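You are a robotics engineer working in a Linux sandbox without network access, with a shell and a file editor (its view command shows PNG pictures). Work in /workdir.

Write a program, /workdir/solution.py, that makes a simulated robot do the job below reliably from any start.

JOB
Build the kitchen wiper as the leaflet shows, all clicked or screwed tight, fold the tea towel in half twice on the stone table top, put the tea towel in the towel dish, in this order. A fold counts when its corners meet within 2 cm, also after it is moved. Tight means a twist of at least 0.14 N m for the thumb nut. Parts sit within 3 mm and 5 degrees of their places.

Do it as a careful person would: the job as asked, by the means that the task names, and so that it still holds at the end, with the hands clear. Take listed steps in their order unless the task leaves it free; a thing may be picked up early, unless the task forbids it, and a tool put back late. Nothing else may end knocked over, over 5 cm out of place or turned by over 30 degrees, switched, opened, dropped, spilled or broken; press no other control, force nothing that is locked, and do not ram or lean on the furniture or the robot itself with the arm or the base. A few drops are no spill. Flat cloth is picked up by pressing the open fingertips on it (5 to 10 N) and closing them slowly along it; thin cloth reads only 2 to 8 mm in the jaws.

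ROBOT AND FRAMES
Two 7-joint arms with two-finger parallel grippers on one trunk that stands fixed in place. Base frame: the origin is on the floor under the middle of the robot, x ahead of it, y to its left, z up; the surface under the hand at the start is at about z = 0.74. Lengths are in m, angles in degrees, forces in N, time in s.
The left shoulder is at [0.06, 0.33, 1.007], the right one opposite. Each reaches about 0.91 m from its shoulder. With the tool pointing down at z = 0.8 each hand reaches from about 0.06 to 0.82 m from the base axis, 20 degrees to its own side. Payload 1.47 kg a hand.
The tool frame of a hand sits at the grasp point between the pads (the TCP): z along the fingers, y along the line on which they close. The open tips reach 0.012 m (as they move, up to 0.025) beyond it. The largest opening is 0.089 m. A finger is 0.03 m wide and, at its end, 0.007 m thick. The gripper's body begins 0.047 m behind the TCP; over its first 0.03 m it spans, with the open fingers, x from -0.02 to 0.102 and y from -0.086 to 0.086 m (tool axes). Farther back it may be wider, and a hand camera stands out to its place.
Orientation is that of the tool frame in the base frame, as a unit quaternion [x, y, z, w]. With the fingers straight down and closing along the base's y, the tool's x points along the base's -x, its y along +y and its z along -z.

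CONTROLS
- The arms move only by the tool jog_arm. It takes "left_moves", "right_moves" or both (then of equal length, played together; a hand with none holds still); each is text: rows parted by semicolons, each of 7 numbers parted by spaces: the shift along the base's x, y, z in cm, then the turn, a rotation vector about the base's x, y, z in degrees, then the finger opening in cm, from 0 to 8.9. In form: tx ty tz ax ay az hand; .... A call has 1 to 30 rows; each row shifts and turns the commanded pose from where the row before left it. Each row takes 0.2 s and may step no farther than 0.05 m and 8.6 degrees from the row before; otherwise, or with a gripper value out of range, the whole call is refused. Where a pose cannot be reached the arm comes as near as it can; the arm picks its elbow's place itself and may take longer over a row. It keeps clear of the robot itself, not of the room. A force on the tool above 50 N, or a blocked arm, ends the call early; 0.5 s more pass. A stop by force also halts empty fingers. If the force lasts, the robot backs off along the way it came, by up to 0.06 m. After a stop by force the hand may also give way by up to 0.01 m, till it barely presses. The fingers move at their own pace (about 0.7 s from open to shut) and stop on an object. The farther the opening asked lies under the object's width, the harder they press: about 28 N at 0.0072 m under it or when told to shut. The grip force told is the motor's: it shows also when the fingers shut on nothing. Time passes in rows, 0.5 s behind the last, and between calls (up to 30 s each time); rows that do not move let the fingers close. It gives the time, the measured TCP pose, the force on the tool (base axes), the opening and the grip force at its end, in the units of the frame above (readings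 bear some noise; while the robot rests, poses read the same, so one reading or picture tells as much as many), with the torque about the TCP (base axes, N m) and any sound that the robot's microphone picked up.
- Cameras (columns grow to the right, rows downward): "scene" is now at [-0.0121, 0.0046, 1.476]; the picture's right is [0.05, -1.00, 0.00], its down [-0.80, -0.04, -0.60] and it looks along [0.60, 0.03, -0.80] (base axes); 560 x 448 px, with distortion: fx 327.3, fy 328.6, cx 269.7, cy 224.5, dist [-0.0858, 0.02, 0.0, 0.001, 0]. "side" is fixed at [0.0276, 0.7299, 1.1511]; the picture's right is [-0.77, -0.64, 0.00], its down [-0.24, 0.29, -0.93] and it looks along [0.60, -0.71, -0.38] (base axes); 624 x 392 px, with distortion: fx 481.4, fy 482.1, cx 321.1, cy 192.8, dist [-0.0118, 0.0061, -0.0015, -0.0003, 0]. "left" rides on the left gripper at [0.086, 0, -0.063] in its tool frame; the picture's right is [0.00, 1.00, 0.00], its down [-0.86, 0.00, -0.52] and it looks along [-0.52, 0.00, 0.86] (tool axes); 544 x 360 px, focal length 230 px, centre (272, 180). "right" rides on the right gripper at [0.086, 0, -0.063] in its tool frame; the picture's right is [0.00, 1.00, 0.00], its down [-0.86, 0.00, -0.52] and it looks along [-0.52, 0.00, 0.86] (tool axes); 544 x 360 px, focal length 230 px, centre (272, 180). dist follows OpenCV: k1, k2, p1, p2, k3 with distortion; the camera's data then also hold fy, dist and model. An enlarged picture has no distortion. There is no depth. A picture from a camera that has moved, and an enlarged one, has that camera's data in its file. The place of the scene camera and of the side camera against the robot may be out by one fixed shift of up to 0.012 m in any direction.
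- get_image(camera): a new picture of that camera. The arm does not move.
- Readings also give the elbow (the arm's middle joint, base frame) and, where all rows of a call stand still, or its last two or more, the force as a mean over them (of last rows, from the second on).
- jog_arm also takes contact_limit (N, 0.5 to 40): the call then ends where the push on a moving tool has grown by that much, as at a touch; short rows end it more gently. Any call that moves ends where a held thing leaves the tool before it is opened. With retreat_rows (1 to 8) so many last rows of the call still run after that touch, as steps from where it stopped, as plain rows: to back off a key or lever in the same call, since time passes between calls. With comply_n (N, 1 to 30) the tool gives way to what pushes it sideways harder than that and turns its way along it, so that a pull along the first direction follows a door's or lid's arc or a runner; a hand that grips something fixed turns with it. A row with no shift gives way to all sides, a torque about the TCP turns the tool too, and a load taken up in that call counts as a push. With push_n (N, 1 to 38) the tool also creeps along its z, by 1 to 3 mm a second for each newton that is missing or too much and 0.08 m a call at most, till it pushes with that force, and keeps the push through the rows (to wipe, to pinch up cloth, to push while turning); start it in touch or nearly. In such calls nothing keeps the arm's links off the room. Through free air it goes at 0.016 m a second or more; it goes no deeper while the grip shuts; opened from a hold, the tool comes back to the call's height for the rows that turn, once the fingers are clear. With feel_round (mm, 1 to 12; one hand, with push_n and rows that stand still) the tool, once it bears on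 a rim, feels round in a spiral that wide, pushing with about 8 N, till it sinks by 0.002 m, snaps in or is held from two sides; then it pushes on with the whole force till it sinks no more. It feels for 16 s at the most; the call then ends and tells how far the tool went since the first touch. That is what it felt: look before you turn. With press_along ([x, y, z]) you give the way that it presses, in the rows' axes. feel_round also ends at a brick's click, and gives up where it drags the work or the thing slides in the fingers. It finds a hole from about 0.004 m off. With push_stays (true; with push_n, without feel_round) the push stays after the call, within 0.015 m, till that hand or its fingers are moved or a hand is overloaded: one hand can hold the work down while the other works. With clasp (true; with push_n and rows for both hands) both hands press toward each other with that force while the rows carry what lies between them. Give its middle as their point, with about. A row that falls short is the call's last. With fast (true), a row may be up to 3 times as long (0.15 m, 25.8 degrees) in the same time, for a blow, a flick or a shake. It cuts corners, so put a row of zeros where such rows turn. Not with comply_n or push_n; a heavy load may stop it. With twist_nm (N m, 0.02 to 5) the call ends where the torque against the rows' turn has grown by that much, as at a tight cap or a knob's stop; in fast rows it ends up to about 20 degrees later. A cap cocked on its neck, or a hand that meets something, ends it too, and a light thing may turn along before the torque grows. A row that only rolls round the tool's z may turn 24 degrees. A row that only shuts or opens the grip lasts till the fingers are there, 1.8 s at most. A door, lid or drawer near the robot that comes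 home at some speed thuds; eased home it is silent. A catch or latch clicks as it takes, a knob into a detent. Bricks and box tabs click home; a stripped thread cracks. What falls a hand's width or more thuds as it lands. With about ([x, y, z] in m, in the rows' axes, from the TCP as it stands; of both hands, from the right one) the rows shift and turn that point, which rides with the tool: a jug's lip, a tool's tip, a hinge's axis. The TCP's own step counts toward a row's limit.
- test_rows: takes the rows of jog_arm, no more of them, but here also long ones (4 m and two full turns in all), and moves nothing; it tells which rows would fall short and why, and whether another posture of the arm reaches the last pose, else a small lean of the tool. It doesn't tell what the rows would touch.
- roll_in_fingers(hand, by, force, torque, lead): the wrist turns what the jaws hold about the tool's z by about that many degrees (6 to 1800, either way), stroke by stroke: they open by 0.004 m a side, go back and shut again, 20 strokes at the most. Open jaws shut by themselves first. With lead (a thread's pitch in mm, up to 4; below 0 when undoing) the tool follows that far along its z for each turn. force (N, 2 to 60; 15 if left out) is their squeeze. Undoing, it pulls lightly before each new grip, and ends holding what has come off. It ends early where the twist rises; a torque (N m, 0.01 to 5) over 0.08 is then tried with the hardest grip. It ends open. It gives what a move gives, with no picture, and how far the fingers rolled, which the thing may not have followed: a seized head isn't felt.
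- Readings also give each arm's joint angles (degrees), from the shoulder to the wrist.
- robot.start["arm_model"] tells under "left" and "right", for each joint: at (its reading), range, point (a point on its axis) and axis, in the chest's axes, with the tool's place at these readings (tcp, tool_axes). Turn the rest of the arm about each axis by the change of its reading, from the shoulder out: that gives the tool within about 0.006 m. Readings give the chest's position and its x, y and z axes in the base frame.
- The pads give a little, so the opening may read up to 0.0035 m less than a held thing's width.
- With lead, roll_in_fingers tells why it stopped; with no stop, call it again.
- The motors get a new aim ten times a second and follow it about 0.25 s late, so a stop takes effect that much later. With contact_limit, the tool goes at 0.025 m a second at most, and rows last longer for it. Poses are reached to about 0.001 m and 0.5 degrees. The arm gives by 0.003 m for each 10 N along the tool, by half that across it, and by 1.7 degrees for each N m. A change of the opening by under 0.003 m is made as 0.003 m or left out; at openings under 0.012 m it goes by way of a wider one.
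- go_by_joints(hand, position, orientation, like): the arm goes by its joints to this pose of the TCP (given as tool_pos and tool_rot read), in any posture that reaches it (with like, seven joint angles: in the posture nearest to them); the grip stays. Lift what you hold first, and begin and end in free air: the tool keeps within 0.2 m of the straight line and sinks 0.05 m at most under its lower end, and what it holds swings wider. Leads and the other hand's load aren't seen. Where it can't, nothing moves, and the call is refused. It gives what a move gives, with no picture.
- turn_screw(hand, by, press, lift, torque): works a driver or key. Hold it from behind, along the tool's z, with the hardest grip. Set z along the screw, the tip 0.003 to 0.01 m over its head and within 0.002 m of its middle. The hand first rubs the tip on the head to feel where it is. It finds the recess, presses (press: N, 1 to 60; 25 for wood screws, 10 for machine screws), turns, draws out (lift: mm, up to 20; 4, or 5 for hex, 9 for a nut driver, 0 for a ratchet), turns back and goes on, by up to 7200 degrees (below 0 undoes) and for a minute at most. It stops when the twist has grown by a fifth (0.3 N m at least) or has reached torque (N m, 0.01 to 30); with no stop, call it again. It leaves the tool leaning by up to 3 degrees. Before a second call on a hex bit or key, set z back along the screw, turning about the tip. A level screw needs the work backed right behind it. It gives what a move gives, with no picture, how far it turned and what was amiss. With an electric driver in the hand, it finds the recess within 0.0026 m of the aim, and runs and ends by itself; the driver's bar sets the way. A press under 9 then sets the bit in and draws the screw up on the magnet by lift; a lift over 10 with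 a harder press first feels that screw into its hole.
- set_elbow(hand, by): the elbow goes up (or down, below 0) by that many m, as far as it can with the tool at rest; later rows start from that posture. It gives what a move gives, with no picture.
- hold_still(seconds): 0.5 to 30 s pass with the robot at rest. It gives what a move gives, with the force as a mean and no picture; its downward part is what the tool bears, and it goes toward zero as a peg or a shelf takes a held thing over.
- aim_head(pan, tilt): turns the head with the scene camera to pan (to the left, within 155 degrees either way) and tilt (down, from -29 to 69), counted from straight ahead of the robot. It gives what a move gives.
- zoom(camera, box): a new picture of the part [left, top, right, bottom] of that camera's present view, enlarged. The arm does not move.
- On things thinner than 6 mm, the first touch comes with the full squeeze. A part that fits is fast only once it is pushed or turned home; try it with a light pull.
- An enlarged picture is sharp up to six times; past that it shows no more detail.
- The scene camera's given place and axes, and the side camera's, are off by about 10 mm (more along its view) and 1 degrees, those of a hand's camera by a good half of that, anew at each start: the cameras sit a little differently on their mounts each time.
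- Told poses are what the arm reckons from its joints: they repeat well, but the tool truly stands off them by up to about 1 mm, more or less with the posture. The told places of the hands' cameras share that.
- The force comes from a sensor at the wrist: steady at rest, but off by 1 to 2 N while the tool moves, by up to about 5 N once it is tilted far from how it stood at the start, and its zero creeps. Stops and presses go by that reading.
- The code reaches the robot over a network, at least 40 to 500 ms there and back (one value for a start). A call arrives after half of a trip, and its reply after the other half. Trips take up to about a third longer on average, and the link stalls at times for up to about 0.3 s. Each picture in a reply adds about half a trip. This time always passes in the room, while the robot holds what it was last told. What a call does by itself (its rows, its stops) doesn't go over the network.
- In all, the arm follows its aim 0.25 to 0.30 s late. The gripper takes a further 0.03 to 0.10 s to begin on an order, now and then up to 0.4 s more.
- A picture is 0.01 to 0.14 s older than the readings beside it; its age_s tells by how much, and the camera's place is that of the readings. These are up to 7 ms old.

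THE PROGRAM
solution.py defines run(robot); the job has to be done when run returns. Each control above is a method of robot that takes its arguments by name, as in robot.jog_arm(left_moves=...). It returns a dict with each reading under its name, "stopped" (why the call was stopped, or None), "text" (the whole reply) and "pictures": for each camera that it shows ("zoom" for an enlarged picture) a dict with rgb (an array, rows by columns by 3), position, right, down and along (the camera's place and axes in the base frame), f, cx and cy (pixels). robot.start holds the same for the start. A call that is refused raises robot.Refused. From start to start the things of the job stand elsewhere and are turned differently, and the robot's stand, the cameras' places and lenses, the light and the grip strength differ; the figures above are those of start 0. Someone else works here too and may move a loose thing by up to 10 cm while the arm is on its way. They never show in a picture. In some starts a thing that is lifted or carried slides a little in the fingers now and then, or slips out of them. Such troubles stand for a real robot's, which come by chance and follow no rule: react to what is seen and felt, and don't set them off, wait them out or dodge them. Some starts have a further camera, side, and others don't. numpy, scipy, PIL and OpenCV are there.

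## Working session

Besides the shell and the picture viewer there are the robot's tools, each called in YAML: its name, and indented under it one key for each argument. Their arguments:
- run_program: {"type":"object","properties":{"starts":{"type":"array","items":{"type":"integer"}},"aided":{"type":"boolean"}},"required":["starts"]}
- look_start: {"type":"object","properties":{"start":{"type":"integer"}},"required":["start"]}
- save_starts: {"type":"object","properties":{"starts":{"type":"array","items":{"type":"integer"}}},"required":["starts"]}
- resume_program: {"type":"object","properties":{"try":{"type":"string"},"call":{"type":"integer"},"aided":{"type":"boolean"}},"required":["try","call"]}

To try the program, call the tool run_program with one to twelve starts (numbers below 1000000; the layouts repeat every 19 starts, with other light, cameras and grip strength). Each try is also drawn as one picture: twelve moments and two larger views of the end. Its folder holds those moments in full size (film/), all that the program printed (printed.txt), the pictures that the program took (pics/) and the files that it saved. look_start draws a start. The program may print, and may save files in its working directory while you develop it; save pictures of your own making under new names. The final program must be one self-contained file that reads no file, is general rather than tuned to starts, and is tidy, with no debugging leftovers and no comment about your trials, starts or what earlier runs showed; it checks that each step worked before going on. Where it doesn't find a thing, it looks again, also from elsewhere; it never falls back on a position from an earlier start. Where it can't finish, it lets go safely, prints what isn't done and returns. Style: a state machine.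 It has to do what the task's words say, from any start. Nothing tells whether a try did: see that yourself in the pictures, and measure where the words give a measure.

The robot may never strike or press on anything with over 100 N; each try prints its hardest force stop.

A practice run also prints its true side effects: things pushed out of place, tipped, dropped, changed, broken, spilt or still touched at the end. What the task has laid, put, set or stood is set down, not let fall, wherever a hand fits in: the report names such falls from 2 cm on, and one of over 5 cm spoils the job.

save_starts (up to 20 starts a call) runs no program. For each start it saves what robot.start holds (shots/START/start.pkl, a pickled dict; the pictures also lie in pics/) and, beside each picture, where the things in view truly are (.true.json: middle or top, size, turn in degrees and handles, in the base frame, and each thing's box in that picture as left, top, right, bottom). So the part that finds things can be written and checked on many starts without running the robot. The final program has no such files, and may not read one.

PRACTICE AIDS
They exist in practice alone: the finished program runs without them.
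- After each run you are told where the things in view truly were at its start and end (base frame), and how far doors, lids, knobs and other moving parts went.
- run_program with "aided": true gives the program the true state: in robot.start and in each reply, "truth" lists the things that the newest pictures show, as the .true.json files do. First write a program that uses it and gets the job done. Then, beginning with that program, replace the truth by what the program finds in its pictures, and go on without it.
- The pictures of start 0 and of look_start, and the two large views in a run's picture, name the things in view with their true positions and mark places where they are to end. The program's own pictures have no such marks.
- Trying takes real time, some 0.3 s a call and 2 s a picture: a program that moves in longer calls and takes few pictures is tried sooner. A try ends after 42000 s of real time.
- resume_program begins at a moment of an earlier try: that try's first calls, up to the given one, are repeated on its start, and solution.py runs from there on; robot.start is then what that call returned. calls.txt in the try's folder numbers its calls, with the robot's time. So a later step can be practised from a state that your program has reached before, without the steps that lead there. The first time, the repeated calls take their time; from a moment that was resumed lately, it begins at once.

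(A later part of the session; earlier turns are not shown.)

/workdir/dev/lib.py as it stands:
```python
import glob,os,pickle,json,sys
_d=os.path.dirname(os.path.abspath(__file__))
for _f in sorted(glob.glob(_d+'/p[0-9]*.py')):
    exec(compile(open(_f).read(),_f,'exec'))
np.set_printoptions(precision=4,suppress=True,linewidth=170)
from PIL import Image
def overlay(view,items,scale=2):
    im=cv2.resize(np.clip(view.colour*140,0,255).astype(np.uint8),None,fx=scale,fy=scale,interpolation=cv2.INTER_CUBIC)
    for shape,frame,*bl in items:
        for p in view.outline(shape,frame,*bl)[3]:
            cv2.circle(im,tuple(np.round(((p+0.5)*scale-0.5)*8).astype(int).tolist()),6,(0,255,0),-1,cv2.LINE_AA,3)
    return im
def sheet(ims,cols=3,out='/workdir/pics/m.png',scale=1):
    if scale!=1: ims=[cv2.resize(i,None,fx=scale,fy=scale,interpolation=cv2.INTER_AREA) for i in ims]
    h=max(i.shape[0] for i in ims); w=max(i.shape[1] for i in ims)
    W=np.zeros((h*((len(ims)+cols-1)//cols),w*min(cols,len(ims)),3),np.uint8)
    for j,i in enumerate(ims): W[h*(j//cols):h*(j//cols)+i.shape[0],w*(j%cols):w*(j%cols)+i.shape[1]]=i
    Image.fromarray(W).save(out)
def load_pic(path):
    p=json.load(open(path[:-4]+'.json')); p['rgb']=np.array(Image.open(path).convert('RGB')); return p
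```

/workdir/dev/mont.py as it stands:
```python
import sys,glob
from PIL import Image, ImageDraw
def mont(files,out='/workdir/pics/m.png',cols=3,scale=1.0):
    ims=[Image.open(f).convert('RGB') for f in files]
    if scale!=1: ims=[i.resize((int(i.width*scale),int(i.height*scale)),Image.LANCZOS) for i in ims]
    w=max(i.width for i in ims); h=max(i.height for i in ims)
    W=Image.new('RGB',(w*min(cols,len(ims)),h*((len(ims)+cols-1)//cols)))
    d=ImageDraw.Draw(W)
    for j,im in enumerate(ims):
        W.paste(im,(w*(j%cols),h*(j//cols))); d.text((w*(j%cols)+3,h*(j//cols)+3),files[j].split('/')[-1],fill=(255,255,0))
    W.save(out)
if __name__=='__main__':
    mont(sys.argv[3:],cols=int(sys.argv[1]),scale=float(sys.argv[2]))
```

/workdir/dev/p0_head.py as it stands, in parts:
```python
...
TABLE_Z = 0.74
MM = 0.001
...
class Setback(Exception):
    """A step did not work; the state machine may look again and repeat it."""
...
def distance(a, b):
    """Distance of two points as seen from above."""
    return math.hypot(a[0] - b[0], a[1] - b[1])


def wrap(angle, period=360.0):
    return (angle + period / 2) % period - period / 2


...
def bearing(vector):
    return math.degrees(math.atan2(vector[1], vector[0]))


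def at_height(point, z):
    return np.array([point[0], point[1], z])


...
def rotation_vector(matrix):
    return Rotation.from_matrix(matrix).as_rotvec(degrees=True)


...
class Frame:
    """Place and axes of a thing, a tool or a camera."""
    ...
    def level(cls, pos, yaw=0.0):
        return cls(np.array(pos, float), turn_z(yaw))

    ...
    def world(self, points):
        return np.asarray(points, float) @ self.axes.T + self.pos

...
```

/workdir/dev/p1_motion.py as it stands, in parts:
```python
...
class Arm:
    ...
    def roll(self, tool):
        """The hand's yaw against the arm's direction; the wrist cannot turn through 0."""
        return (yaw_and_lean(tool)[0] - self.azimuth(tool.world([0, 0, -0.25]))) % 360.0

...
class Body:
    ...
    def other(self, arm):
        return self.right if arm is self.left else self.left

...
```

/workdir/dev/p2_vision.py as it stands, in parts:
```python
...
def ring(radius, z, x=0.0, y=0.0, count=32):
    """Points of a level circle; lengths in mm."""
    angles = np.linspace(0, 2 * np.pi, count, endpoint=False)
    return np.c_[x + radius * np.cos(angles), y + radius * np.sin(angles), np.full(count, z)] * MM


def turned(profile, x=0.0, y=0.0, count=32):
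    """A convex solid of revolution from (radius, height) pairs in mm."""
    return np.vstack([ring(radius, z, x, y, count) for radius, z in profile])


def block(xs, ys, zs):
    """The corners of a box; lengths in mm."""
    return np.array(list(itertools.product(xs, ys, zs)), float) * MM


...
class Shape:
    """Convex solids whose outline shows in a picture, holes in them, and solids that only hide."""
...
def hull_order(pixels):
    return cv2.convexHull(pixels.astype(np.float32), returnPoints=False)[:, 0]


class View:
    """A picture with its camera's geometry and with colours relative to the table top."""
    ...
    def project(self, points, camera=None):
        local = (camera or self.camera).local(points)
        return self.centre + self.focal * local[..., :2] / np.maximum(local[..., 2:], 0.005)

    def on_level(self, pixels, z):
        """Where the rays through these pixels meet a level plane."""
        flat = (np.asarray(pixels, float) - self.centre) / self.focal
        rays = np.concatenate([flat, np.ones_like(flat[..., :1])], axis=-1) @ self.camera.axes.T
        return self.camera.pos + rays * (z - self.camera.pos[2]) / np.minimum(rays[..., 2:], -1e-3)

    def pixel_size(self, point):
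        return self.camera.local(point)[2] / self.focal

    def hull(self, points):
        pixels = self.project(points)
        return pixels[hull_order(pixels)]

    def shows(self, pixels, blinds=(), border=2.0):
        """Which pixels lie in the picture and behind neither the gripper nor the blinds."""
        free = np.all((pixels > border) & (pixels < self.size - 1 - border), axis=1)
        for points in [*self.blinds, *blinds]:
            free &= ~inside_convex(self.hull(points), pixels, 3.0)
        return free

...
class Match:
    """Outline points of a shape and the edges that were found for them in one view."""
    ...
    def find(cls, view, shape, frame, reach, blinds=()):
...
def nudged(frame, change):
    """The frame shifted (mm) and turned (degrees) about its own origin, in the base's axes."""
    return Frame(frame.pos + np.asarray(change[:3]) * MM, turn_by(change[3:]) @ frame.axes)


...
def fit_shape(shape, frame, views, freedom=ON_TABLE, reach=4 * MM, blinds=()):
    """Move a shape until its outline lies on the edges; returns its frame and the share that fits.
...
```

run_program:
  starts: [1,4,7,11,15,17]
  aided: true

```text
start 1: the program ran to its end; ended at 32 s after 24 calls; force stops 0; side effects: none; picture: runs/006_start1/film.png
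truly, at the start (base frame, m): wiper head middle [0.579, 0.058, 0.757], turned -89.0 degrees; rubber strip middle [0.491, 0.081, 0.746], turned -91.0 degrees; clamp bar middle [0.764, 0.086, 0.744], turned 93.0 degrees; wiper handle middle [0.609, 0.285, 0.754], turned -90.0 degrees; black button middle [0.568, 0.351, 0.745], turned 80.0 degrees; black button middle [0.687, 0.191, 0.745], turned -49.0 degrees; black button middle [0.67, 0.437, 0.745], turned 49.0 degrees; black button middle [0.529, 0.427, 0.745], turned -136.0 degrees; thumb nut middle [0.712, -0.081, 0.746], turned -93.0 degrees; thumb nut middle [0.577, 0.416, 0.746], turned -127.0 degrees; grip pad middle [0.761, 0.407, 0.745], turned -36.0 degrees; grip pad middle [0.67, 0.031, 0.745], turned -132.0 degrees; hanging eyelet middle [0.651, 0.11, 0.749], turned -34.0 degrees; tea towel middle [0.695, -0.185, 0.755], its own corners [[0.647, -0.084, 0.741], [0.615, -0.155, 0.741], [0.759, -0.336, 0.741], [0.816, -0.156, 0.741]], 41% lying open; stone table top top [0.79, -0.05, 0.74], turned -90.0 degrees; towel dish top [0.683, -0.496, 0.744], turned -88.0 degrees
truly, at the end (base frame, m): wiper head middle [0.579, 0.058, 0.757], turned -89.0 degrees; rubber strip middle [0.491, 0.081, 0.746], turned -91.0 degrees; clamp bar middle [0.764, 0.086, 0.744], turned 93.0 degrees; wiper handle middle [0.609, 0.285, 0.754], turned -90.0 degrees; black button middle [0.568, 0.351, 0.745], turned 80.0 degrees; black button middle [0.687, 0.191, 0.745], turned -49.0 degrees; black button middle [0.67, 0.437, 0.745], turned 49.0 degrees; black button middle [0.529, 0.427, 0.745], turned -136.0 degrees; thumb nut middle [0.712, -0.081, 0.746], turned -93.0 degrees; thumb nut middle [0.577, 0.416, 0.746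], turned -127.0 degrees; grip pad middle [0.761, 0.407, 0.745], turned -36.0 degrees; grip pad middle [0.67, 0.031, 0.745], turned -132.0 degrees; hanging eyelet middle [0.651, 0.11, 0.749], turned -34.0 degrees; tea towel middle [0.695, -0.185, 0.755], its own corners [[0.647, -0.084, 0.741], [0.615, -0.155, 0.741], [0.759, -0.336, 0.741], [0.816, -0.156, 0.741]], 41% lying open; stone table top top [0.79, -0.05, 0.74], turned -90.0 degrees; towel dish top [0.683, -0.496, 0.744], turned -88.0 degrees

start 4: the program ran to its end; ended at 32 s after 24 calls; force stops 0; side effects: none; picture: runs/006_start4/film.png
truly, at the start (base frame, m): wiper head middle [0.558, 0.114, 0.757], turned -83.0 degrees; rubber strip middle [0.426, 0.118, 0.746], turned -89.0 degrees; clamp bar middle [0.715, 0.243, 0.744], turned 83.0 degrees; wiper handle middle [0.553, 0.381, 0.754], turned -79.0 degrees; black button middle [0.571, 0.474, 0.745], turned 122.0 degrees; black button middle [0.578, 0.556, 0.745], turned 140.0 degrees; black button middle [0.473, 0.282, 0.745], turned -49.0 degrees; black button middle [0.816, 0.242, 0.745], turned 91.0 degrees; thumb nut middle [0.778, 0.163, 0.746], turned 134.0 degrees; thumb nut middle [0.641, 0.158, 0.746], turned -105.0 degrees; grip pad middle [0.721, 0.058, 0.745], turned 46.0 degrees; grip pad middle [0.641, -0.015, 0.745], turned 100.0 degrees; hanging eyelet middle [0.531, 0.555, 0.749], turned 177.0 degrees; tea towel middle [0.654, -0.125, 0.755], its own corners [[0.601, -0.039, 0.741], [0.57, -0.086, 0.741], [0.709, -0.267, 0.741], [0.703, -0.141, 0.759]], 38% lying open; stone table top top [0.74, 0.0, 0.74], turned -90.0 degrees; towel dish top [0.697, -0.456, 0.744], turned -106.0 degrees
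truly, at the end (base frame, m): wiper head middle [0.558, 0.114, 0.757], turned -83.0 degrees; rubber strip middle [0.426, 0.118, 0.746], turned -89.0 degrees; clamp bar middle [0.715, 0.243, 0.744], turned 83.0 degrees; wiper handle middle [0.553, 0.381, 0.754], turned -79.0 degrees; black button middle [0.571, 0.474, 0.745], turned 122.0 degrees; black button middle [0.578, 0.556, 0.745], turned 140.0 degrees; black button middle [0.473, 0.282, 0.745], turned -49.0 degrees; black button middle [0.816, 0.242, 0.745], turned 91.0 degrees; thumb nut middle [0.778, 0.163, 0.746], turned 134.0 degrees; thumb nut middle [0.641, 0.158, 0.746], turned -105.0 degrees; grip pad middle [0.721, 0.058, 0.745], turned 46.0 degrees; grip pad middle [0.641, -0.015, 0.745], turned 100.0 degrees; hanging eyelet middle [0.531, 0.555, 0.749], turned 177.0 degrees; tea towel middle [0.654, -0.125, 0.755], its own corners [[0.601, -0.039, 0.741], [0.57, -0.086, 0.741], [0.709, -0.267, 0.741], [0.703, -0.141, 0.759]], 38% lying open; stone table top top [0.74, 0.0, 0.74], turned -90.0 degrees; towel dish top [0.697, -0.456, 0.744], turned -106.0 degrees

start 7: the program ran to its end; ended at 32 s after 24 calls; force stops 0; side effects: none; picture: runs/006_start7/film.png
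truly, at the start (base frame, m): wiper head middle [0.52, -0.029, 0.757], turned -94.0 degrees; rubber strip middle [0.443, -0.21, 0.746], turned -87.0 degrees; clamp bar middle [0.647, -0.012, 0.744], turned 82.0 degrees; wiper handle middle [0.562, 0.199, 0.754], turned -71.0 degrees; black button middle [0.751, 0.202, 0.745], turned 143.0 degrees; black button middle [0.7, 0.334, 0.745], turned -82.0 degrees; black button middle [0.74, 0.166, 0.745], turned 11.0 degrees; black button middle [0.35, 0.061, 0.745], turned 160.0 degrees; thumb nut middle [0.395, 0.18, 0.746], turned -156.0 degrees; thumb nut middle [0.725, 0.29, 0.746], turned 53.0 degrees; grip pad middle [0.412, 0.096, 0.745], turned 39.0 degrees; grip pad middle [0.745, -0.141, 0.745], turned -175.0 degrees; hanging eyelet middle [0.73, 0.051, 0.749], turned -124.0 degrees; tea towel middle [0.595, -0.285, 0.755], its own corners [[0.547, -0.184, 0.741], [0.515, -0.255, 0.741], [0.659, -0.436, 0.741], [0.716, -0.257, 0.741]], 41% lying open; stone table top top [0.69, -0.15, 0.74], turned -90.0 degrees; towel dish top [0.607, -0.598, 0.744], turned -81.0 degrees
truly, at the end (base frame, m): wiper head middle [0.52, -0.029, 0.757], turned -94.0 degrees; rubber strip middle [0.443, -0.21, 0.746], turned -87.0 degrees; clamp bar middle [0.647, -0.012, 0.744], turned 82.0 degrees; wiper handle middle [0.562, 0.199, 0.754], turned -71.0 degrees; black button middle [0.751, 0.202, 0.745], turned 143.0 degrees; black button middle [0.7, 0.334, 0.745], turned -82.0 degrees; black button middle [0.74, 0.166, 0.745], turned 11.0 degrees; black button middle [0.35, 0.061, 0.745], turned 160.0 degrees; thumb nut middle [0.395, 0.18, 0.746], turned -156.0 degrees; thumb nut middle [0.725, 0.29, 0.746], turned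 53.0 degrees; grip pad middle [0.412, 0.096, 0.745], turned 39.0 degrees; grip pad middle [0.745, -0.141, 0.745], turned -175.0 degrees; hanging eyelet middle [0.73, 0.051, 0.749], turned -124.0 degrees; tea towel middle [0.595, -0.285, 0.755], its own corners [[0.547, -0.184, 0.741], [0.515, -0.255, 0.741], [0.659, -0.436, 0.741], [0.716, -0.257, 0.741]], 41% lying open; stone table top top [0.69, -0.15, 0.74], turned -90.0 degrees; towel dish top [0.607, -0.598, 0.744], turned -81.0 degrees

start 11: the program ran to its end; ended at 28 s after 24 calls; force stops 0; side effects: none; picture: runs/006_start11/film.png
truly, at the start (base frame, m): wiper head middle [0.376, 0.017, 0.757], turned -92.0 degrees; rubber strip middle [0.296, 0.163, 0.746], turned -101.0 degrees; clamp bar middle [0.604, 0.166, 0.744], turned -65.0 degrees; wiper handle middle [0.409, 0.383, 0.754], turned -101.0 degrees; black button middle [0.472, 0.532, 0.745], turned -167.0 degrees; black button middle [0.414, 0.467, 0.745], turned -115.0 degrees; black button middle [0.511, 0.061, 0.745], turned -73.0 degrees; black button middle [0.492, 0.16, 0.745], turned -23.0 degrees; thumb nut middle [0.636, 0.345, 0.746], turned -17.0 degrees; thumb nut middle [0.599, 0.395, 0.746], turned 157.0 degrees; grip pad middle [0.46, -0.01, 0.745], turned -85.0 degrees; grip pad middle [0.466, 0.115, 0.745], turned -112.0 degrees; hanging eyelet middle [0.39, 0.168, 0.749], turned 163.0 degrees; tea towel middle [0.507, -0.131, 0.755], its own corners [[0.47, -0.039, 0.741], [0.431, -0.129, 0.744], [0.569, -0.274, 0.741], [0.628, -0.093, 0.741]], 38% lying open; stone table top top [0.59, 0.0, 0.74], turned -90.0 degrees; towel dish top [0.476, -0.46, 0.744], turned -110.0 degrees
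truly, at the end (base frame, m): wiper head middle [0.376, 0.017, 0.757], turned -92.0 degrees; rubber strip middle [0.296, 0.163, 0.746], turned -101.0 degrees; clamp bar middle [0.604, 0.166, 0.744], turned -65.0 degrees; wiper handle middle [0.409, 0.383, 0.754], turned -101.0 degrees; black button middle [0.472, 0.532, 0.745], turned -167.0 degrees; black button middle [0.414, 0.467, 0.745], turned -115.0 degrees; black button middle [0.511, 0.061, 0.745], turned -73.0 degrees; black button middle [0.492, 0.16, 0.745], turned -23.0 degrees; thumb nut middle [0.636, 0.345, 0.746], turned -17.0 degrees; thumb nut middle [0.599, 0.395, 0.746], turned 157.0 degrees; grip pad middle [0.46, -0.01, 0.745], turned -85.0 degrees; grip pad middle [0.466, 0.115, 0.745], turned -112.0 degrees; hanging eyelet middle [0.39, 0.168, 0.749], turned 163.0 degrees; tea towel middle [0.507, -0.131, 0.755], its own corners [[0.47, -0.039, 0.741], [0.431, -0.129, 0.744], [0.569, -0.274, 0.741], [0.628, -0.093, 0.741]], 38% lying open; stone table top top [0.59, 0.0, 0.74], turned -90.0 degrees; towel dish top [0.476, -0.46, 0.744], turned -110.0 degrees

start 15: the program ran to its end; ended at 28 s after 24 calls; force stops 0; side effects: none; picture: runs/006_start15/film.png
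truly, at the start (base frame, m): wiper head middle [0.697, 0.095, 0.757], turned 99.0 degrees; rubber strip middle [0.371, 0.091, 0.746], turned -99.0 degrees; clamp bar middle [0.576, 0.107, 0.744], turned -86.0 degrees; wiper handle middle [0.459, 0.368, 0.754], turned -81.0 degrees; black button middle [0.315, 0.318, 0.745], turned -3.0 degrees; black button middle [0.357, 0.273, 0.745], turned 80.0 degrees; black button middle [0.686, 0.329, 0.745], turned -122.0 degrees; black button middle [0.451, 0.449, 0.745], turned -37.0 degrees; thumb nut middle [0.721, 0.253, 0.746], turned 43.0 degrees; thumb nut middle [0.611, 0.485, 0.746], turned 117.0 degrees; grip pad middle [0.506, 0.207, 0.745], turned 86.0 degrees; grip pad middle [0.467, 0.0, 0.745], turned 9.0 degrees; hanging eyelet middle [0.608, 0.271, 0.749], turned -113.0 degrees; tea towel middle [0.555, -0.108, 0.754], its own corners [[0.509, -0.024, 0.741], [0.474, -0.07, 0.741], [0.613, -0.257, 0.741], [0.673, -0.074, 0.741]], 40% lying open; stone table top top [0.64, 0.0, 0.74], turned -90.0 degrees; towel dish top [0.515, -0.453, 0.744], turned -107.0 degrees
truly, at the end (base frame, m): wiper head middle [0.697, 0.095, 0.757], turned 99.0 degrees; rubber strip middle [0.371, 0.091, 0.746], turned -99.0 degrees; clamp bar middle [0.576, 0.107, 0.744], turned -86.0 degrees; wiper handle middle [0.459, 0.368, 0.754], turned -81.0 degrees; black button middle [0.315, 0.318, 0.745], turned -3.0 degrees; black button middle [0.357, 0.273, 0.745], turned 80.0 degrees; black button middle [0.686, 0.329, 0.745], turned -122.0 degrees; black button middle [0.451, 0.449, 0.745], turned -37.0 degrees; thumb nut middle [0.721, 0.253, 0.746], turned 43.0 degrees; thumb nut middle [0.611, 0.485, 0.746], turned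 117.0 degrees; grip pad middle [0.506, 0.207, 0.745], turned 86.0 degrees; grip pad middle [0.467, 0.0, 0.745], turned 9.0 degrees; hanging eyelet middle [0.608, 0.271, 0.749], turned -113.0 degrees; tea towel middle [0.555, -0.108, 0.754], its own corners [[0.509, -0.024, 0.741], [0.474, -0.07, 0.741], [0.613, -0.257, 0.741], [0.673, -0.074, 0.741]], 40% lying open; stone table top top [0.64, 0.0, 0.74], turned -90.0 degrees; towel dish top [0.515, -0.453, 0.744], turned -107.0 degrees

start 17: the program ran to its end; ended at 32 s after 24 calls; force stops 0; side effects: none; picture: runs/006_start17/film.png
truly, at the start (base frame, m): wiper head middle [0.533, 0.084, 0.757], turned -95.0 degrees; rubber strip middle [0.441, 0.094, 0.746], turned -89.0 degrees; clamp bar middle [0.703, 0.062, 0.744], turned -114.0 degrees; wiper handle middle [0.553, 0.305, 0.754], turned -82.0 degrees; black button middle [0.712, 0.372, 0.745], turned -157.0 degrees; black button middle [0.762, 0.218, 0.745], turned 35.0 degrees; black button middle [0.821, 0.209, 0.745], turned 80.0 degrees; black button middle [0.826, 0.156, 0.745], turned 148.0 degrees; thumb nut middle [0.822, 0.274, 0.746], turned -89.0 degrees; thumb nut middle [0.413, 0.293, 0.746], turned 79.0 degrees; grip pad middle [0.398, 0.244, 0.745], turned -171.0 degrees; grip pad middle [0.864, -0.004, 0.745], turned 90.0 degrees; hanging eyelet middle [0.718, 0.208, 0.749], turned -105.0 degrees; tea towel middle [0.623, -0.177, 0.756], its own corners [[0.587, -0.095, 0.741], [0.547, -0.157, 0.755], [0.71, -0.285, 0.741], [0.751, -0.141, 0.741]], 36% lying open; stone table top top [0.74, -0.05, 0.74], turned -90.0 degrees; towel dish top [0.659, -0.486, 0.744], turned -77.0 degrees
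truly, at the end (base frame, m): wiper head middle [0.533, 0.084, 0.757], turned -95.0 degrees; rubber strip middle [0.441, 0.094, 0.746], turned -89.0 degrees; clamp bar middle [0.703, 0.062, 0.744], turned -114.0 degrees; wiper handle middle [0.553, 0.305, 0.754], turned -82.0 degrees; black button middle [0.712, 0.372, 0.745], turned -157.0 degrees; black button middle [0.762, 0.218, 0.745], turned 35.0 degrees; black button middle [0.821, 0.209, 0.745], turned 80.0 degrees; black button middle [0.826, 0.156, 0.745], turned 148.0 degrees; thumb nut middle [0.822, 0.274, 0.746], turned -89.0 degrees; thumb nut middle [0.413, 0.293, 0.746], turned 79.0 degrees; grip pad middle [0.398, 0.244, 0.745], turned -171.0 degrees; grip pad middle [0.864, -0.004, 0.745], turned 90.0 degrees; hanging eyelet middle [0.718, 0.208, 0.749], turned -105.0 degrees; tea towel middle [0.623, -0.177, 0.756], its own corners [[0.587, -0.095, 0.741], [0.547, -0.157, 0.755], [0.71, -0.285, 0.741], [0.751, -0.141, 0.741]], 36% lying open; stone table top top [0.74, -0.05, 0.74], turned -90.0 degrees; towel dish top [0.659, -0.486, 0.744], turned -77.0 degrees
```

```bash
cd /workdir; ls runs; python3 dev/mont.py 6 0.6 $(ls runs/*_start17/pics/*zoom.png | tail -18)
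```

```text
002_start7
003_start16
004_start17
005_start16
006_start1
006_start11
006_start15
006_start17
006_start4
006_start7
```

View /workdir/pics/m.png

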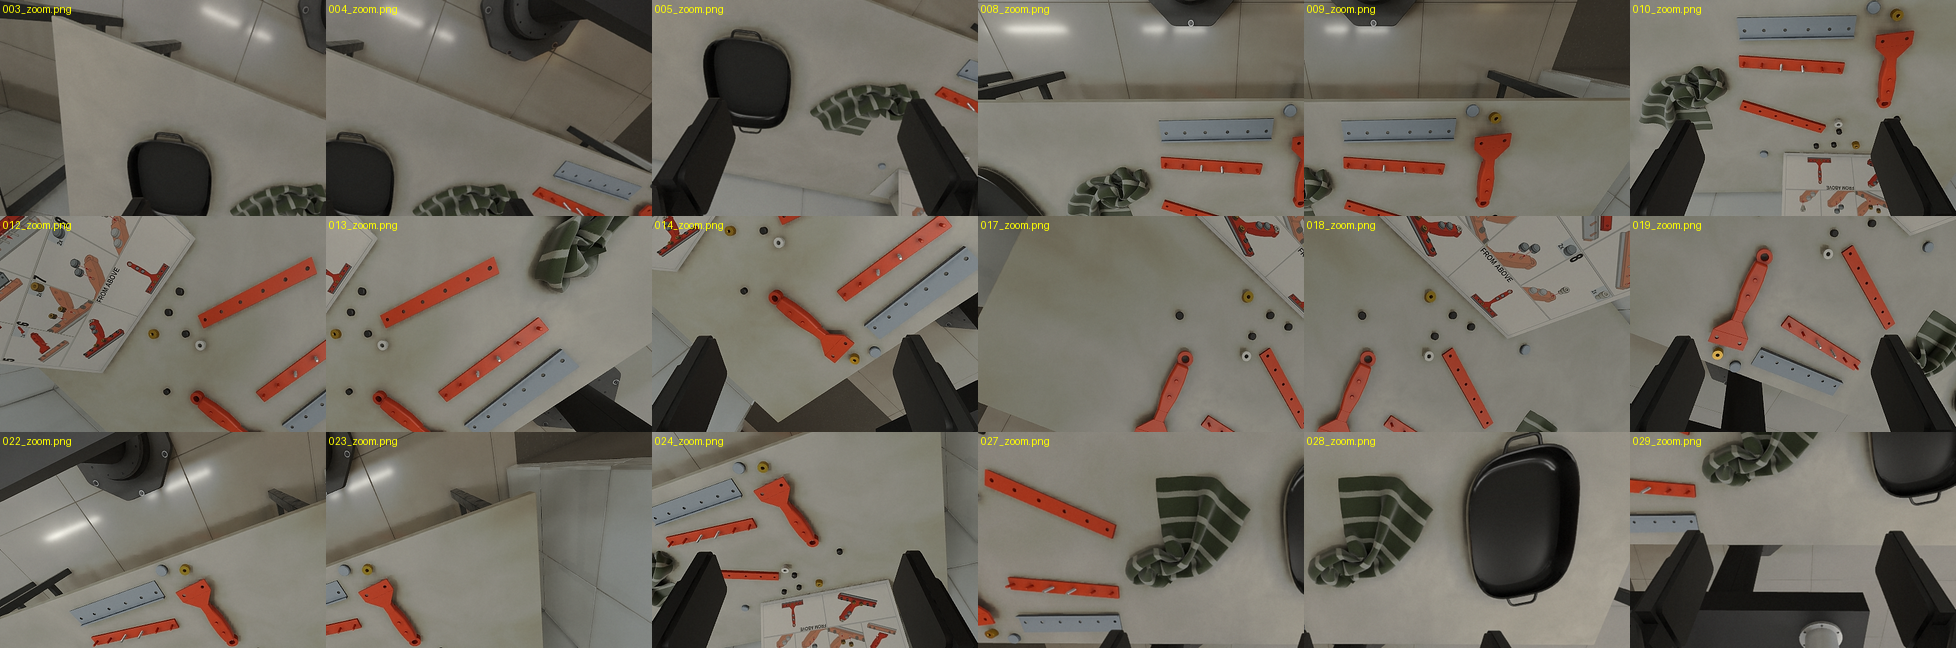

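```bash
cd /workdir/dev; cat > p3_parts.py <<'E'


# ---------------------------------------------------------------- the wiper's parts
# All parts have z = 0 at their underside. In the head's frame x runs along the head and y
# towards the end of the handle. Lengths in this section are in mm.

STUDS, PEGS = (-24, 24), (-108, -68, 68, 108)
PAD_PEGS, EYE = (102, 138), 186


def rounded_section(y, half_width, bottom, top, radius):
    """A cross-section of the handle, with rounded corners."""
    return np.array([[side * (half_width - radius + radius * math.cos(angle)), y,
                      level + way * radius * math.sin(angle)]
                     for side in (-1, 1) for way, level in ((-1, bottom + radius), (1, top - radius))
                     for angle in np.radians([0, 30, 60, 90])]) * MM


def stud(x, bottom):
    return turned([(2.9, bottom), (2.9, 32.5), (1.8, 34)], x, count=12)


def peg(x, bottom):
    return turned([(3, bottom), (3, 25), (2.2, 25.8)], x, count=12)


HEAD_PLATE = np.vstack([block((-120, 120), (-15, 15), (1, 6)), block((-119, 119), (-14, 14), (0, 7))])
STRIP_LIP = block((-120.5, 120.5), (15, 20), (0, 11))
HANDLE_SOLIDS = [
    np.vstack([block((-36.9, 36.9), (-14.5, 14.3), (19.3, 24)), block((-11, 11), (44.8,), (19.3, 24))]),
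    np.vstack([rounded_section(y, 10.6, 8.5, 24, 1.5) for y in (36.8, 68)]),
    np.vstack([rounded_section(y, half, 0, 24, 5.5)
               for y, half in ((62, 11.2), (100, 16.9), (140.5, 16.9), (171.6, 13.6))]),
    turned([(16, 0), (16, 15.6)], 0, EYE)]


@dataclass(frozen=True, eq=False)
class Kind:
    """A kind of part: how it looks, where its body is, and how it is gripped."""

    name: str
    count: int
    shape: Shape
    body: list
    colour: str
    height: float
    grip_width: float
    grip_point: tuple = (0, 0)
    grip_floor: float = 0.8
    long_axis: float = None

    @property
    def is_round(self):
        return self.long_axis is None


def round_kind(name, count, profile, mixes, colour, shape=None, **grip):
    solid = turned(profile)
    radii, heights = zip(*profile)
    return Kind(name, count, shape or Shape([solid], mixes), [solid], colour, max(heights),
                2 * max(radii), **grip)


HEAD = Kind("wiper head", 1,
            Shape([HEAD_PLATE] + [peg(x, 7) for x in PEGS], (RED,), blinds=[stud(x, 7) for x in STUDS]),
            [HEAD_PLATE] + [stud(x, 7) for x in STUDS] + [peg(x, 7) for x in PEGS],
            "red", 7, 30, long_axis=0)
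STRIP = Kind("rubber strip", 1,
             Shape([block((-120.5, 120.5), (-28, 17), (4,))], (BLUE,),
                   [ring(3.65, 4, x) for x in STUDS + PEGS], [STRIP_LIP]),
             [block((-120.5, 120.5), (-28, 20), (0, 4)), STRIP_LIP],
             "blue", 4, 48, grip_point=(0, -4), grip_floor=0.3, long_axis=0)
BAR = Kind("clamp bar", 1,
           Shape([block((-120, 120), (-14.5, 14.5), (0, 8))], (RED,),
                 [ring(3.6, 8, x) for x in STUDS + PEGS]),
           [block((-120, 120), (-14.5, 14.5), (0, 8))], "red", 8, 29, long_axis=0)
HANDLE = Kind("wiper handle", 1,
              Shape(HANDLE_SOLIDS, (RED,), [ring(3.7, 24, x) for x in STUDS] + [ring(7.9, 15.5, 0, EYE)]),
              HANDLE_SOLIDS, "red", 20, 34, grip_point=(0, 110), grip_floor=4, long_axis=90)
BUTTON = round_kind("black button", 4, [(7.9, 0), (7.9, 8.8), (6, 10.8)], (DARK,), "black")
NUT = round_kind("thumb nut", 2, [(10.65, 0), (10.65, 12)], (YELLOW,), "yellow")
PAD = round_kind("grip pad", 2, [(12.5, 0), (12.5, 8), (10.7, 9.8)], ((-2, 0, 2), DARK), "blue")
EYELET = round_kind("hanging eyelet", 1, [(10.8, 0), (10.8, 18)], (), "white", grip_floor=10,
                    shape=Shape([ring(10.75, 17.6)], (BRIGHT,), [ring(4.4, 17)]))
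KINDS = (HEAD, STRIP, BAR, HANDLE, BUTTON, NUT, PAD, EYELET)


@dataclass(eq=False)
class Part:
    kind: Kind
    frame: Frame
    merit: float = 0.0

    @property
    def middle(self):
        return self.frame.world(np.array([*self.kind.grip_point, self.kind.height / 2]) * MM)

    @property
    def solids(self):
        return [self.frame.world(points) for points in self.kind.body]


# ---------------------------------------------------------------- finding things


def disc(radius):
    span = np.arange(-math.ceil(radius), math.ceil(radius) + 1)
    return (np.hypot(*np.meshgrid(span, span)) <= radius).astype(np.uint8)


class Plan:
    """A view redrawn as seen from straight above; rows run along x and columns along y."""

    def __init__(self, view, low, high, z, step=MM, blinds=()):
        self.view, self.low, self.z, self.step = view, np.array(low[:2], float), z, step
        rows, columns = (np.arange(a, b, step) for a, b in zip(low[:2], high[:2]))
        points = np.stack(np.broadcast_arrays(rows[:, None], columns, z), axis=-1)
        u, v = np.moveaxis(view.project(points).astype(np.float32), -1, 0)
        free = np.full(view.rgb.shape[:2], 255, np.uint8)
        for blind in [*view.blinds, *blinds]:
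            cv2.fillConvexPoly(free, np.clip(view.hull(blind), -2e4, 2e4).astype(np.int32), 0)
        rays = points - view.camera.pos
        steep = -rays[..., 2] > 0.45 * np.hypot(rays[..., 0], rays[..., 1])
        self.seen = steep & (cv2.remap(free, u, v, cv2.INTER_LINEAR) == 255)
        shrink = max(0.5, 0.4 * step / view.pixel_size(view.on_level(view.size / 2, z)))
        self.colour = cv2.remap(cv2.GaussianBlur(view.colour, (0, 0), shrink), u, v, cv2.INTER_LINEAR)
        self.colour /= self.bare_top()

    def bare_top(self):
        """The colour that the table top has at each place, shadows included."""
        red, green, blue = np.moveaxis(self.colour, -1, 0)
        stone = self.seen & (green > 0.62) & (abs(red - green) < 0.08) & (abs(blue - green + 0.03) < 0.1)
        size = (int(0.07 / self.step) | 1,) * 2
        weight = stone.astype(np.float32)
        total = cv2.blur(self.colour * weight[..., None], size)
        return (total + 0.02) / (cv2.blur(weight, size)[..., None] + 0.02)

    def point(self, column, row):
        return np.array([*(self.low + self.step * np.array([row, column])), self.z])

    def points(self, mask):
        return np.c_[self.low + self.step * np.argwhere(mask), np.full(int(mask.sum()), self.z)]

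    def pixels(self, points):
        return ((np.asarray(points)[..., :2] - self.low) / self.step)[..., ::-1]

    def mask(self, colour):
        red, green, blue = np.moveaxis(self.colour, -1, 0)
        if colour == "red":
            found = (red - green > 0.3) & (green - blue < 0.28) & (red > 1.45 * green)
        elif colour == "yellow":
            found = (green - blue > 0.28) & (red > 0.97 * green)
        elif colour == "blue":
            found = blue - red > 0.09 + 0.05 * green
        elif colour == "green":
            found = (2 * green - red - blue > 0.16 * green + 0.02) & (green > 1.04 * red) & (green < 0.85)
        elif colour == "black":
            found = (self.colour.max(axis=2) < 0.58) & (red < green + 0.1) & (blue > 0.8 * green)
        else:
            found = self.white_rings()
        return found & self.seen

    def white_rings(self):
        """Discs round the places where a bright ring encloses a darker hole."""
        light = self.colour[..., 2] * 0.5 + self.colour[..., 1] * 0.5
        scale = MM / self.step
        hole, inner, outer = (np.pad(disc(r * scale), math.ceil(10 * scale) - math.ceil(r * scale))
                              .astype(np.float32) for r in (3, 6, 10))
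        band = (outer - inner) / (outer - inner).sum()
        rim = cv2.filter2D(light, -1, band)
        unevenness = np.sqrt(np.maximum(cv2.filter2D(light ** 2, -1, band) - rim ** 2, 0))
        depth = rim - cv2.filter2D(light, -1, hole / hole.sum())
        tint = cv2.filter2D(abs(self.colour[..., 0] - self.colour[..., 2]), -1, band)
        cores = (rim > 1.04) & (depth > 0.2 + unevenness) & (tint < 0.2)
        return cv2.dilate(cores.astype(np.uint8), disc(9 * scale)) > 0


def blobs(mask, smallest, largest=np.inf):
    """The connected patches of a mask whose area in pixels lies between the bounds."""
    count, labels, stats, _ = cv2.connectedComponentsWithStats(mask.astype(np.uint8))
    return [labels == index for index in range(1, count)
            if smallest <= stats[index, cv2.CC_STAT_AREA] <= largest]


def round_guesses(kind, plan):
    radius = kind.grip_width / 2 * MM / plan.step
    mask = cv2.morphologyEx(plan.mask(kind.colour).astype(np.uint8), cv2.MORPH_CLOSE, disc(radius / 3))
    mask = cv2.morphologyEx(mask, cv2.MORPH_OPEN, disc(radius / 2))
    for blob in blobs(mask, 1.2 * radius ** 2, 9 * radius ** 2):
        yield Frame.level(at_height(plan.points(blob).mean(axis=0), TABLE_Z))


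def main_directions(plan, blob):
    """The bearings of a patch's long axis and of its longest straight sides."""
    points = plan.points(blob)[:, :2]
    directions = [bearing(np.linalg.eigh(np.cov(points.T))[1][:, 1])]
    contour = max(cv2.findContours(blob.astype(np.uint8), cv2.RETR_EXTERNAL, cv2.CHAIN_APPROX_NONE)[0], key=len)
    corners = cv2.approxPolyDP(contour, 6 * MM / plan.step, True)[:, 0, ::-1] * plan.step
    for side in sorted(np.roll(corners, 1, axis=0) - corners, key=np.linalg.norm, reverse=True)[:6]:
        if np.linalg.norm(side) > 0.06 and all(abs(wrap(bearing(side) - known, 180)) > 4 for known in directions):
            directions.append(bearing(side))
    return directions


def long_guesses(kind, plan):
    """Slide the part's footprint over each large patch of its colour."""
    mask = cv2.morphologyEx(plan.mask(kind.colour).astype(np.uint8), cv2.MORPH_CLOSE, disc(2 * MM / plan.step))
    half = round(0.21 / plan.step)
    for blob in blobs(mask, 0.0025 / plan.step ** 2):
        signs = np.where(blob, 1.0, -1.0 * (plan.seen & (mask == 0))).astype(np.float32)
        left, top, width, height = cv2.boundingRect(blob.astype(np.uint8))
        signs = np.pad(signs, 2 * half)[top:top + height + 4 * half, left:left + width + 4 * half]
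        guesses = []
        for direction, flip in itertools.product(main_directions(plan, blob), (0, 180)):
            turn = Frame.level([0, 0, 0], direction - kind.long_axis + flip)
            footprint = np.zeros((2 * half + 1,) * 2, np.uint8)
            for solid in kind.body:
                pixels = turn.world(solid)[:, 1::-1] / plan.step + half
                cv2.fillConvexPoly(footprint, pixels[hull_order(pixels)].round().astype(np.int32), 1)
            stencil = 1.5 * footprint - 0.5 * cv2.dilate(footprint, disc(8 * MM / plan.step))
            scores = cv2.matchTemplate(signs, stencil.astype(np.float32), cv2.TM_CCORR)
            _, score, _, (column, row) = cv2.minMaxLoc(scores / stencil.__abs__().sum())
            place = plan.point(left + column - half, top + row - half)
            guesses.append((score, Frame(at_height(place, TABLE_Z), turn.axes)))
        guesses.sort(key=lambda guess: -guess[0])
        for score, frame in guesses[:1 if kind is HANDLE else 4]:
            if score > max(0.42, guesses[0][0] - 0.15):
                yield frame


def has_studs(view, frame):
    """Tells the head, with two grey studs among its red pegs, from the clamp bar."""
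    def redness(xs):
        pixels = view.project(frame.world(block(xs, (0,), (11, 14, 17))))
        columns, rows = pixels[view.shows(pixels)].round().astype(int).T
        red, green, _ = view.colour[rows, columns].T
        return np.mean((red - green) / (red + green + 0.1)) if len(rows) else np.nan
    return bool(redness(PEGS) - redness(STUDS) > 0.17)


def find_parts(view, kinds, low, high, blinds=(), freedom=ON_TABLE):
    """The parts of these kinds that the view shows between two corners of the table."""
    found, plans = [], {}
    for kind in kinds:
        z = TABLE_Z + (kind.height if kind is EYELET or not kind.is_round else kind.height / 2) * MM
        style = (round(z / 0.01), MM if kind.is_round else 2 * MM)
        if style not in plans:
            plans[style] = Plan(view, low, high, z, style[1], blinds)
        guesses = (round_guesses if kind.is_round else long_guesses)(kind, plans[style])
        parts = [Part(kind, *fit_shape(kind.shape, guess, [view], freedom,
                                       (2.5 if kind.is_round else 6) * MM, blinds)) for guess in guesses]
        for part in sorted(parts, key=lambda part: -part.merit):
            repeated = any(other.kind is kind and distance(other.middle, part.middle) < 0.02 for other in found)
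            mistaken = kind in (HEAD, BAR) and has_studs(view, part.frame) != (kind is HEAD)
            if part.merit > 0.5 and not repeated and not mistaken:
                found.append(part)
    return found


def mount_error(sightings):
    """How a hand camera really sits, from (part, views) pairs: each view fits its own frame first."""
    matches, frames = [], []
    for part, views in sightings:
        for view in views:
            frame, merit = fit_shape(part.kind.shape, part.frame, [view], (20, 20, 15, 0.7, 0.7, 10), 12 * MM)
            match = Match.find(view, part.kind.shape, frame, MM)
            if merit > 0.6 and len(match.points) > 60:
                matches.append((len(frames), match))
        frames.append(part.frame)

    def misses(values):
        error = nudged(NO_ERROR, values[:6])
        placed = [nudged(frame, [x, y, 0, 0, 0, yaw]) for frame, (x, y, yaw) in zip(frames, values[6:].reshape(-1, 3))]
        return np.concatenate([match.misses(placed[index], match.view.told @ error) for index, match in matches]
                              + [0.01 * values])

    if len({match.view.told.pos.tobytes() for _, match in matches}) < 3:
        raise Setback("too few clear views to find out how the hand camera sits")
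    values = optimize.least_squares(misses, np.zeros(6 + 3 * len(frames)), loss="soft_l1").x
    result = optimize.least_squares(misses, values, loss="cauchy", f_scale=0.5)
    if np.median(abs(result.fun)) > 0.6:
        raise Setback("the views of the hand camera do not agree")
    return nudged(NO_ERROR, result.x[:6])
E
cat >> lib.py <<'E'
def true_things(s):
    th={}
    for f in sorted(glob.glob(f'/workdir/shots/{s%19}/pics/*.true.json')):
        for t in json.load(open(f))['things']: th[(t['name'],tuple(t.get('centre',t.get('top'))))]=t
    return list(th.values())
def true_frame(t):
    f=Frame.level(at_height(t['centre'],0.74),t['yaw'])
    o={'rubber strip':4,'wiper handle':-93.75}.get(t['name'],0)
    return Frame(f.world([0,o*MM,0]),f.axes)
E
cat > t_det.py <<'E'
from lib import *
import time
for run in sorted(glob.glob('/workdir/runs/006_*')):
    s=int(run.split('start')[1]); T=[t for t in true_things(s) if 'centre' in t and 'yaw' in t]
    pics=[load_pic(f) for f in sorted(glob.glob(run+'/pics/*zoom.png'))]
    L=pics[3:15]; t0=time.time()
    V=[View(p,NO_ERROR,0.089) for p in L]
    found=[p for v in V for p in find_parts(v,(HANDLE,BAR,HEAD),(0.2,-0.35),(0.95,0.68),freedom=(30,30,15,0,0,20))]
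    best=[max([p for p in found if p.kind is k],key=lambda p:p.merit) for k in (HANDLE,BAR,HEAD) if any(p.kind is k for p in found)]
    t1=time.time()
    E=mount_error([(replace(p,frame=Frame.level(at_height(p.frame.pos,0.74),p.frame.yaw)),V) for p in best]); t2=time.time()
    print(s,len(found),[round(p.merit,2) for p in best],'err',E.pos*1000,rotation_vector(E.axes))
    V=[View(p,E,0.089) for p in L]
    found=[p for v in V for p in find_parts(v,KINDS,(0.2,-0.35),(0.95,0.68))]; t3=time.time()
    used=set(); line=[]
    for t in T:
        f=true_frame(t); m=[p for p in found if p.kind.name==t['name'] and distance(p.frame.pos,f.pos)<0.012 and (p.kind.is_round or abs(wrap(p.frame.yaw-f.yaw,180 if p.kind in(HEAD,BAR) else 360))<5)]
        used|=set(map(id,m))
        line.append('%s %d/%.1f/%.2f'%(t['name'].split()[1],len(m),np.median([distance(p.frame.pos,f.pos) for p in m])*1000 if m else -1,np.median([p.merit for p in m]) if m else 0))
    print('  ',' '.join(line))
    print('   false',[(p.kind.name.split()[1],*p.frame.pos[:2].round(2).tolist(),round(p.merit,2)) for p in found if id(p) not in used],'times %.1f %.1f %.1f'%(t1-t0,t2-t1,t3-t2))
E
python3 t_det.py 2>&1 | cut -c1-600
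```

```text
1 28 [0.99, 0.95, 1.0] err [ 3.9165 -3.4291  2.039 ] [-0.3736 -0.0814  0.212 ]
   head 11/1.6/0.99 strip 8/1.1/0.96 bar 7/2.6/0.93 handle 12/1.1/0.97 button 11/1.2/1.00 button 10/2.0/1.00 button 10/2.8/1.00 button 8/1.6/1.00 nut 5/2.7/1.00 nut 9/1.9/1.00 pad 6/2.9/1.00 pad 8/1.5/1.00 eyelet 10/1.9/1.00
   false [('button', 0.62, -0.19, 0.64), ('button', 0.68, -0.16, 0.61), ('button', 0.66, -0.18, 0.59), ('button', 0.67, -0.14, 0.57), ('button', 0.62, -0.19, 0.69), ('button', 0.77, -0.17, 0.6), ('button', 0.67, -0.14, 0.54), ('button', 0.69, -0.23, 0.52), ('button', 0.65, -0.21, 0.53)] times 5.7 1.0 13.8
11 23 [0.99, 1.0, 1.0] err [ 5.2413  2.1476 -5.5549] [0.2414 0.5357 0.1062]
   head 5/3.7/0.99 strip 4/2.7/0.94 bar 12/1.5/0.98 handle 5/2.7/0.96 button 6/2.4/1.00 button 7/2.7/1.00 button 9/2.3/1.00 button 10/2.0/1.00 nut 11/0.6/1.00 nut 11/0.7/1.00 pad 8/2.2/0.96 pad 9/2.5/0.95 eyelet 5/2.6/1.00
   false [('button', 0.48, -0.1, 0.57), ('button', 0.46, -0.15, 0.71), ('nut', 0.9, 0.28, 0.71), ('button', 0.88, 0.22, 0.53), ('button', 0.88, 0.38, 0.54), ('button', 0.43, -0.05, 0.72), ('button', 0.56, -0.12, 0.57), ('button', 0.46, 0.0, 0.54)] times 4.5 1.2 11.2
15 28 [0.97, 0.97, 1.0] err [ 1.1827 -3.5818  1.2345] [-0.4951  0.1804 -0.2063]
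   head 9/0.8/1.00 strip 6/1.7/0.94 bar 12/1.4/0.84 handle 6/1.2/0.93 button 4/1.3/1.00 button 6/1.8/1.00 button 9/0.8/1.00 button 7/1.8/1.00 nut 8/1.0/0.97 nut 7/0.8/1.00 pad 12/1.3/0.92 pad 8/1.7/0.93 eyelet 12/0.9/0.93
   false [('button', 0.53, -0.11, 0.63), ('button', 0.48, -0.09, 0.57), ('button', 0.52, -0.03, 0.54), ('button', 0.55, -0.13, 0.77), ('button', 0.58, -0.11, 0.52), ('button', 0.48, -0.03, 0.61), ('button', 0.39, 0.34, 0.58), ('pad', 0.61, 0.28, 0.82), ('pad', 0.4, 0.2, 0.52), ('button', 0.93, 0.31, 0.78), ('button', 0.93, 0.31, 0.89), ('nut', 0.94, 0.18, 0.67), ('button', 0.64, -0.2, 0.65), ('button', 0.67, -0.11, 0.53), ('button', 0.47, -0.06, 0.52), ('pad', 0.4, 0.2, 0.57), ('button', 0.57, -0.13, 0.57)] times 5.3 1.2 12.6
17 31 [0.99, 1.0, 1.0] err [ 2.4671 -8.652   0.9857] [0.4105 0.36   0.4061]
   head 9/1.9/1.00 strip 8/1.1/0.99 bar 8/1.3/0.99 handle 11/1.5/0.97 button 6/0.7/1.00 button 8/0.9/1.00 button 6/0.9/1.00 button 7/0.8/1.00 nut 6/0.6/1.00 nut 7/1.6/1.00 pad 8/1.5/0.96 pad 4/1.6/1.00 eyelet 8/0.6/0.97
   false [('button', 0.64, 0.32, 1.0), ('button', 0.37, 0.59, 0.57), ('button', 0.64, 0.32, 1.0), ('button', 0.64, 0.32, 1.0), ('button', 0.51, 0.31, 0.58), ('button', 0.58, -0.09, 0.68), ('button', 0.65, -0.17, 0.65), ('button', 0.86, -0.0, 0.58), ('button', 0.51, 0.31, 0.56)] times 6.0 1.5 12.2
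4 32 [0.98, 1.0, 1.0] err [-2.8077  0.59   11.2158] [-0.313  -0.4417 -0.2255]
   head 12/0.9/0.99 strip 8/0.4/1.00 bar 10/1.2/0.98 handle 9/0.7/0.94 button 7/0.7/1.00 button 5/0.9/1.00 button 8/0.2/1.00 button 6/1.5/1.00 nut 7/1.1/1.00 nut 11/1.2/1.00 pad 7/1.9/0.95 pad 5/1.4/0.87 eyelet 5/0.5/1.00
   false [('button', 0.68, -0.16, 0.55), ('button', 0.67, -0.15, 0.65), ('button', 0.7, -0.09, 0.6), ('button', 0.7, -0.09, 0.52), ('button', 0.65, -0.04, 0.54), ('button', 0.6, -0.09, 0.56), ('button', 0.58, -0.02, 0.51), ('button', 0.64, 0.4, 1.0), ('button', 0.64, 0.4, 0.93), ('button', 0.64, 0.4, 0.87), ('button', 0.57, -0.07, 0.54), ('button', 0.34, 0.06, 0.78)] times 5.7 1.1 12.2
7 30 [0.97, 1.0, 1.0] err [-5.9652 -0.1632 -2.5418] [ 0.3332 -0.3606 -0.3254]
   head 8/1.3/1.00 strip 4/1.0/0.98 bar 8/0.5/0.97 handle 12/0.8/0.96 button 8/0.8/1.00 button 7/1.2/1.00 button 7/1.2/1.00 button 7/0.4/1.00 nut 8/0.5/1.00 nut 8/0.8/1.00 pad 8/0.6/0.90 pad 2/1.3/0.94 eyelet 5/1.5/1.00
   false [('button', 0.32, 0.23, 0.67), ('button', 0.6, -0.21, 0.6), ('button', 0.62, -0.31, 0.52), ('button', 0.57, -0.19, 0.7), ('button', 0.51, 0.2, 0.53), ('button', 0.83, 0.29, 0.52), ('button', 0.32, 0.47, 0.58), ('button', 0.32, 0.47, 0.55)] times 5.3 1.0 10.6
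```

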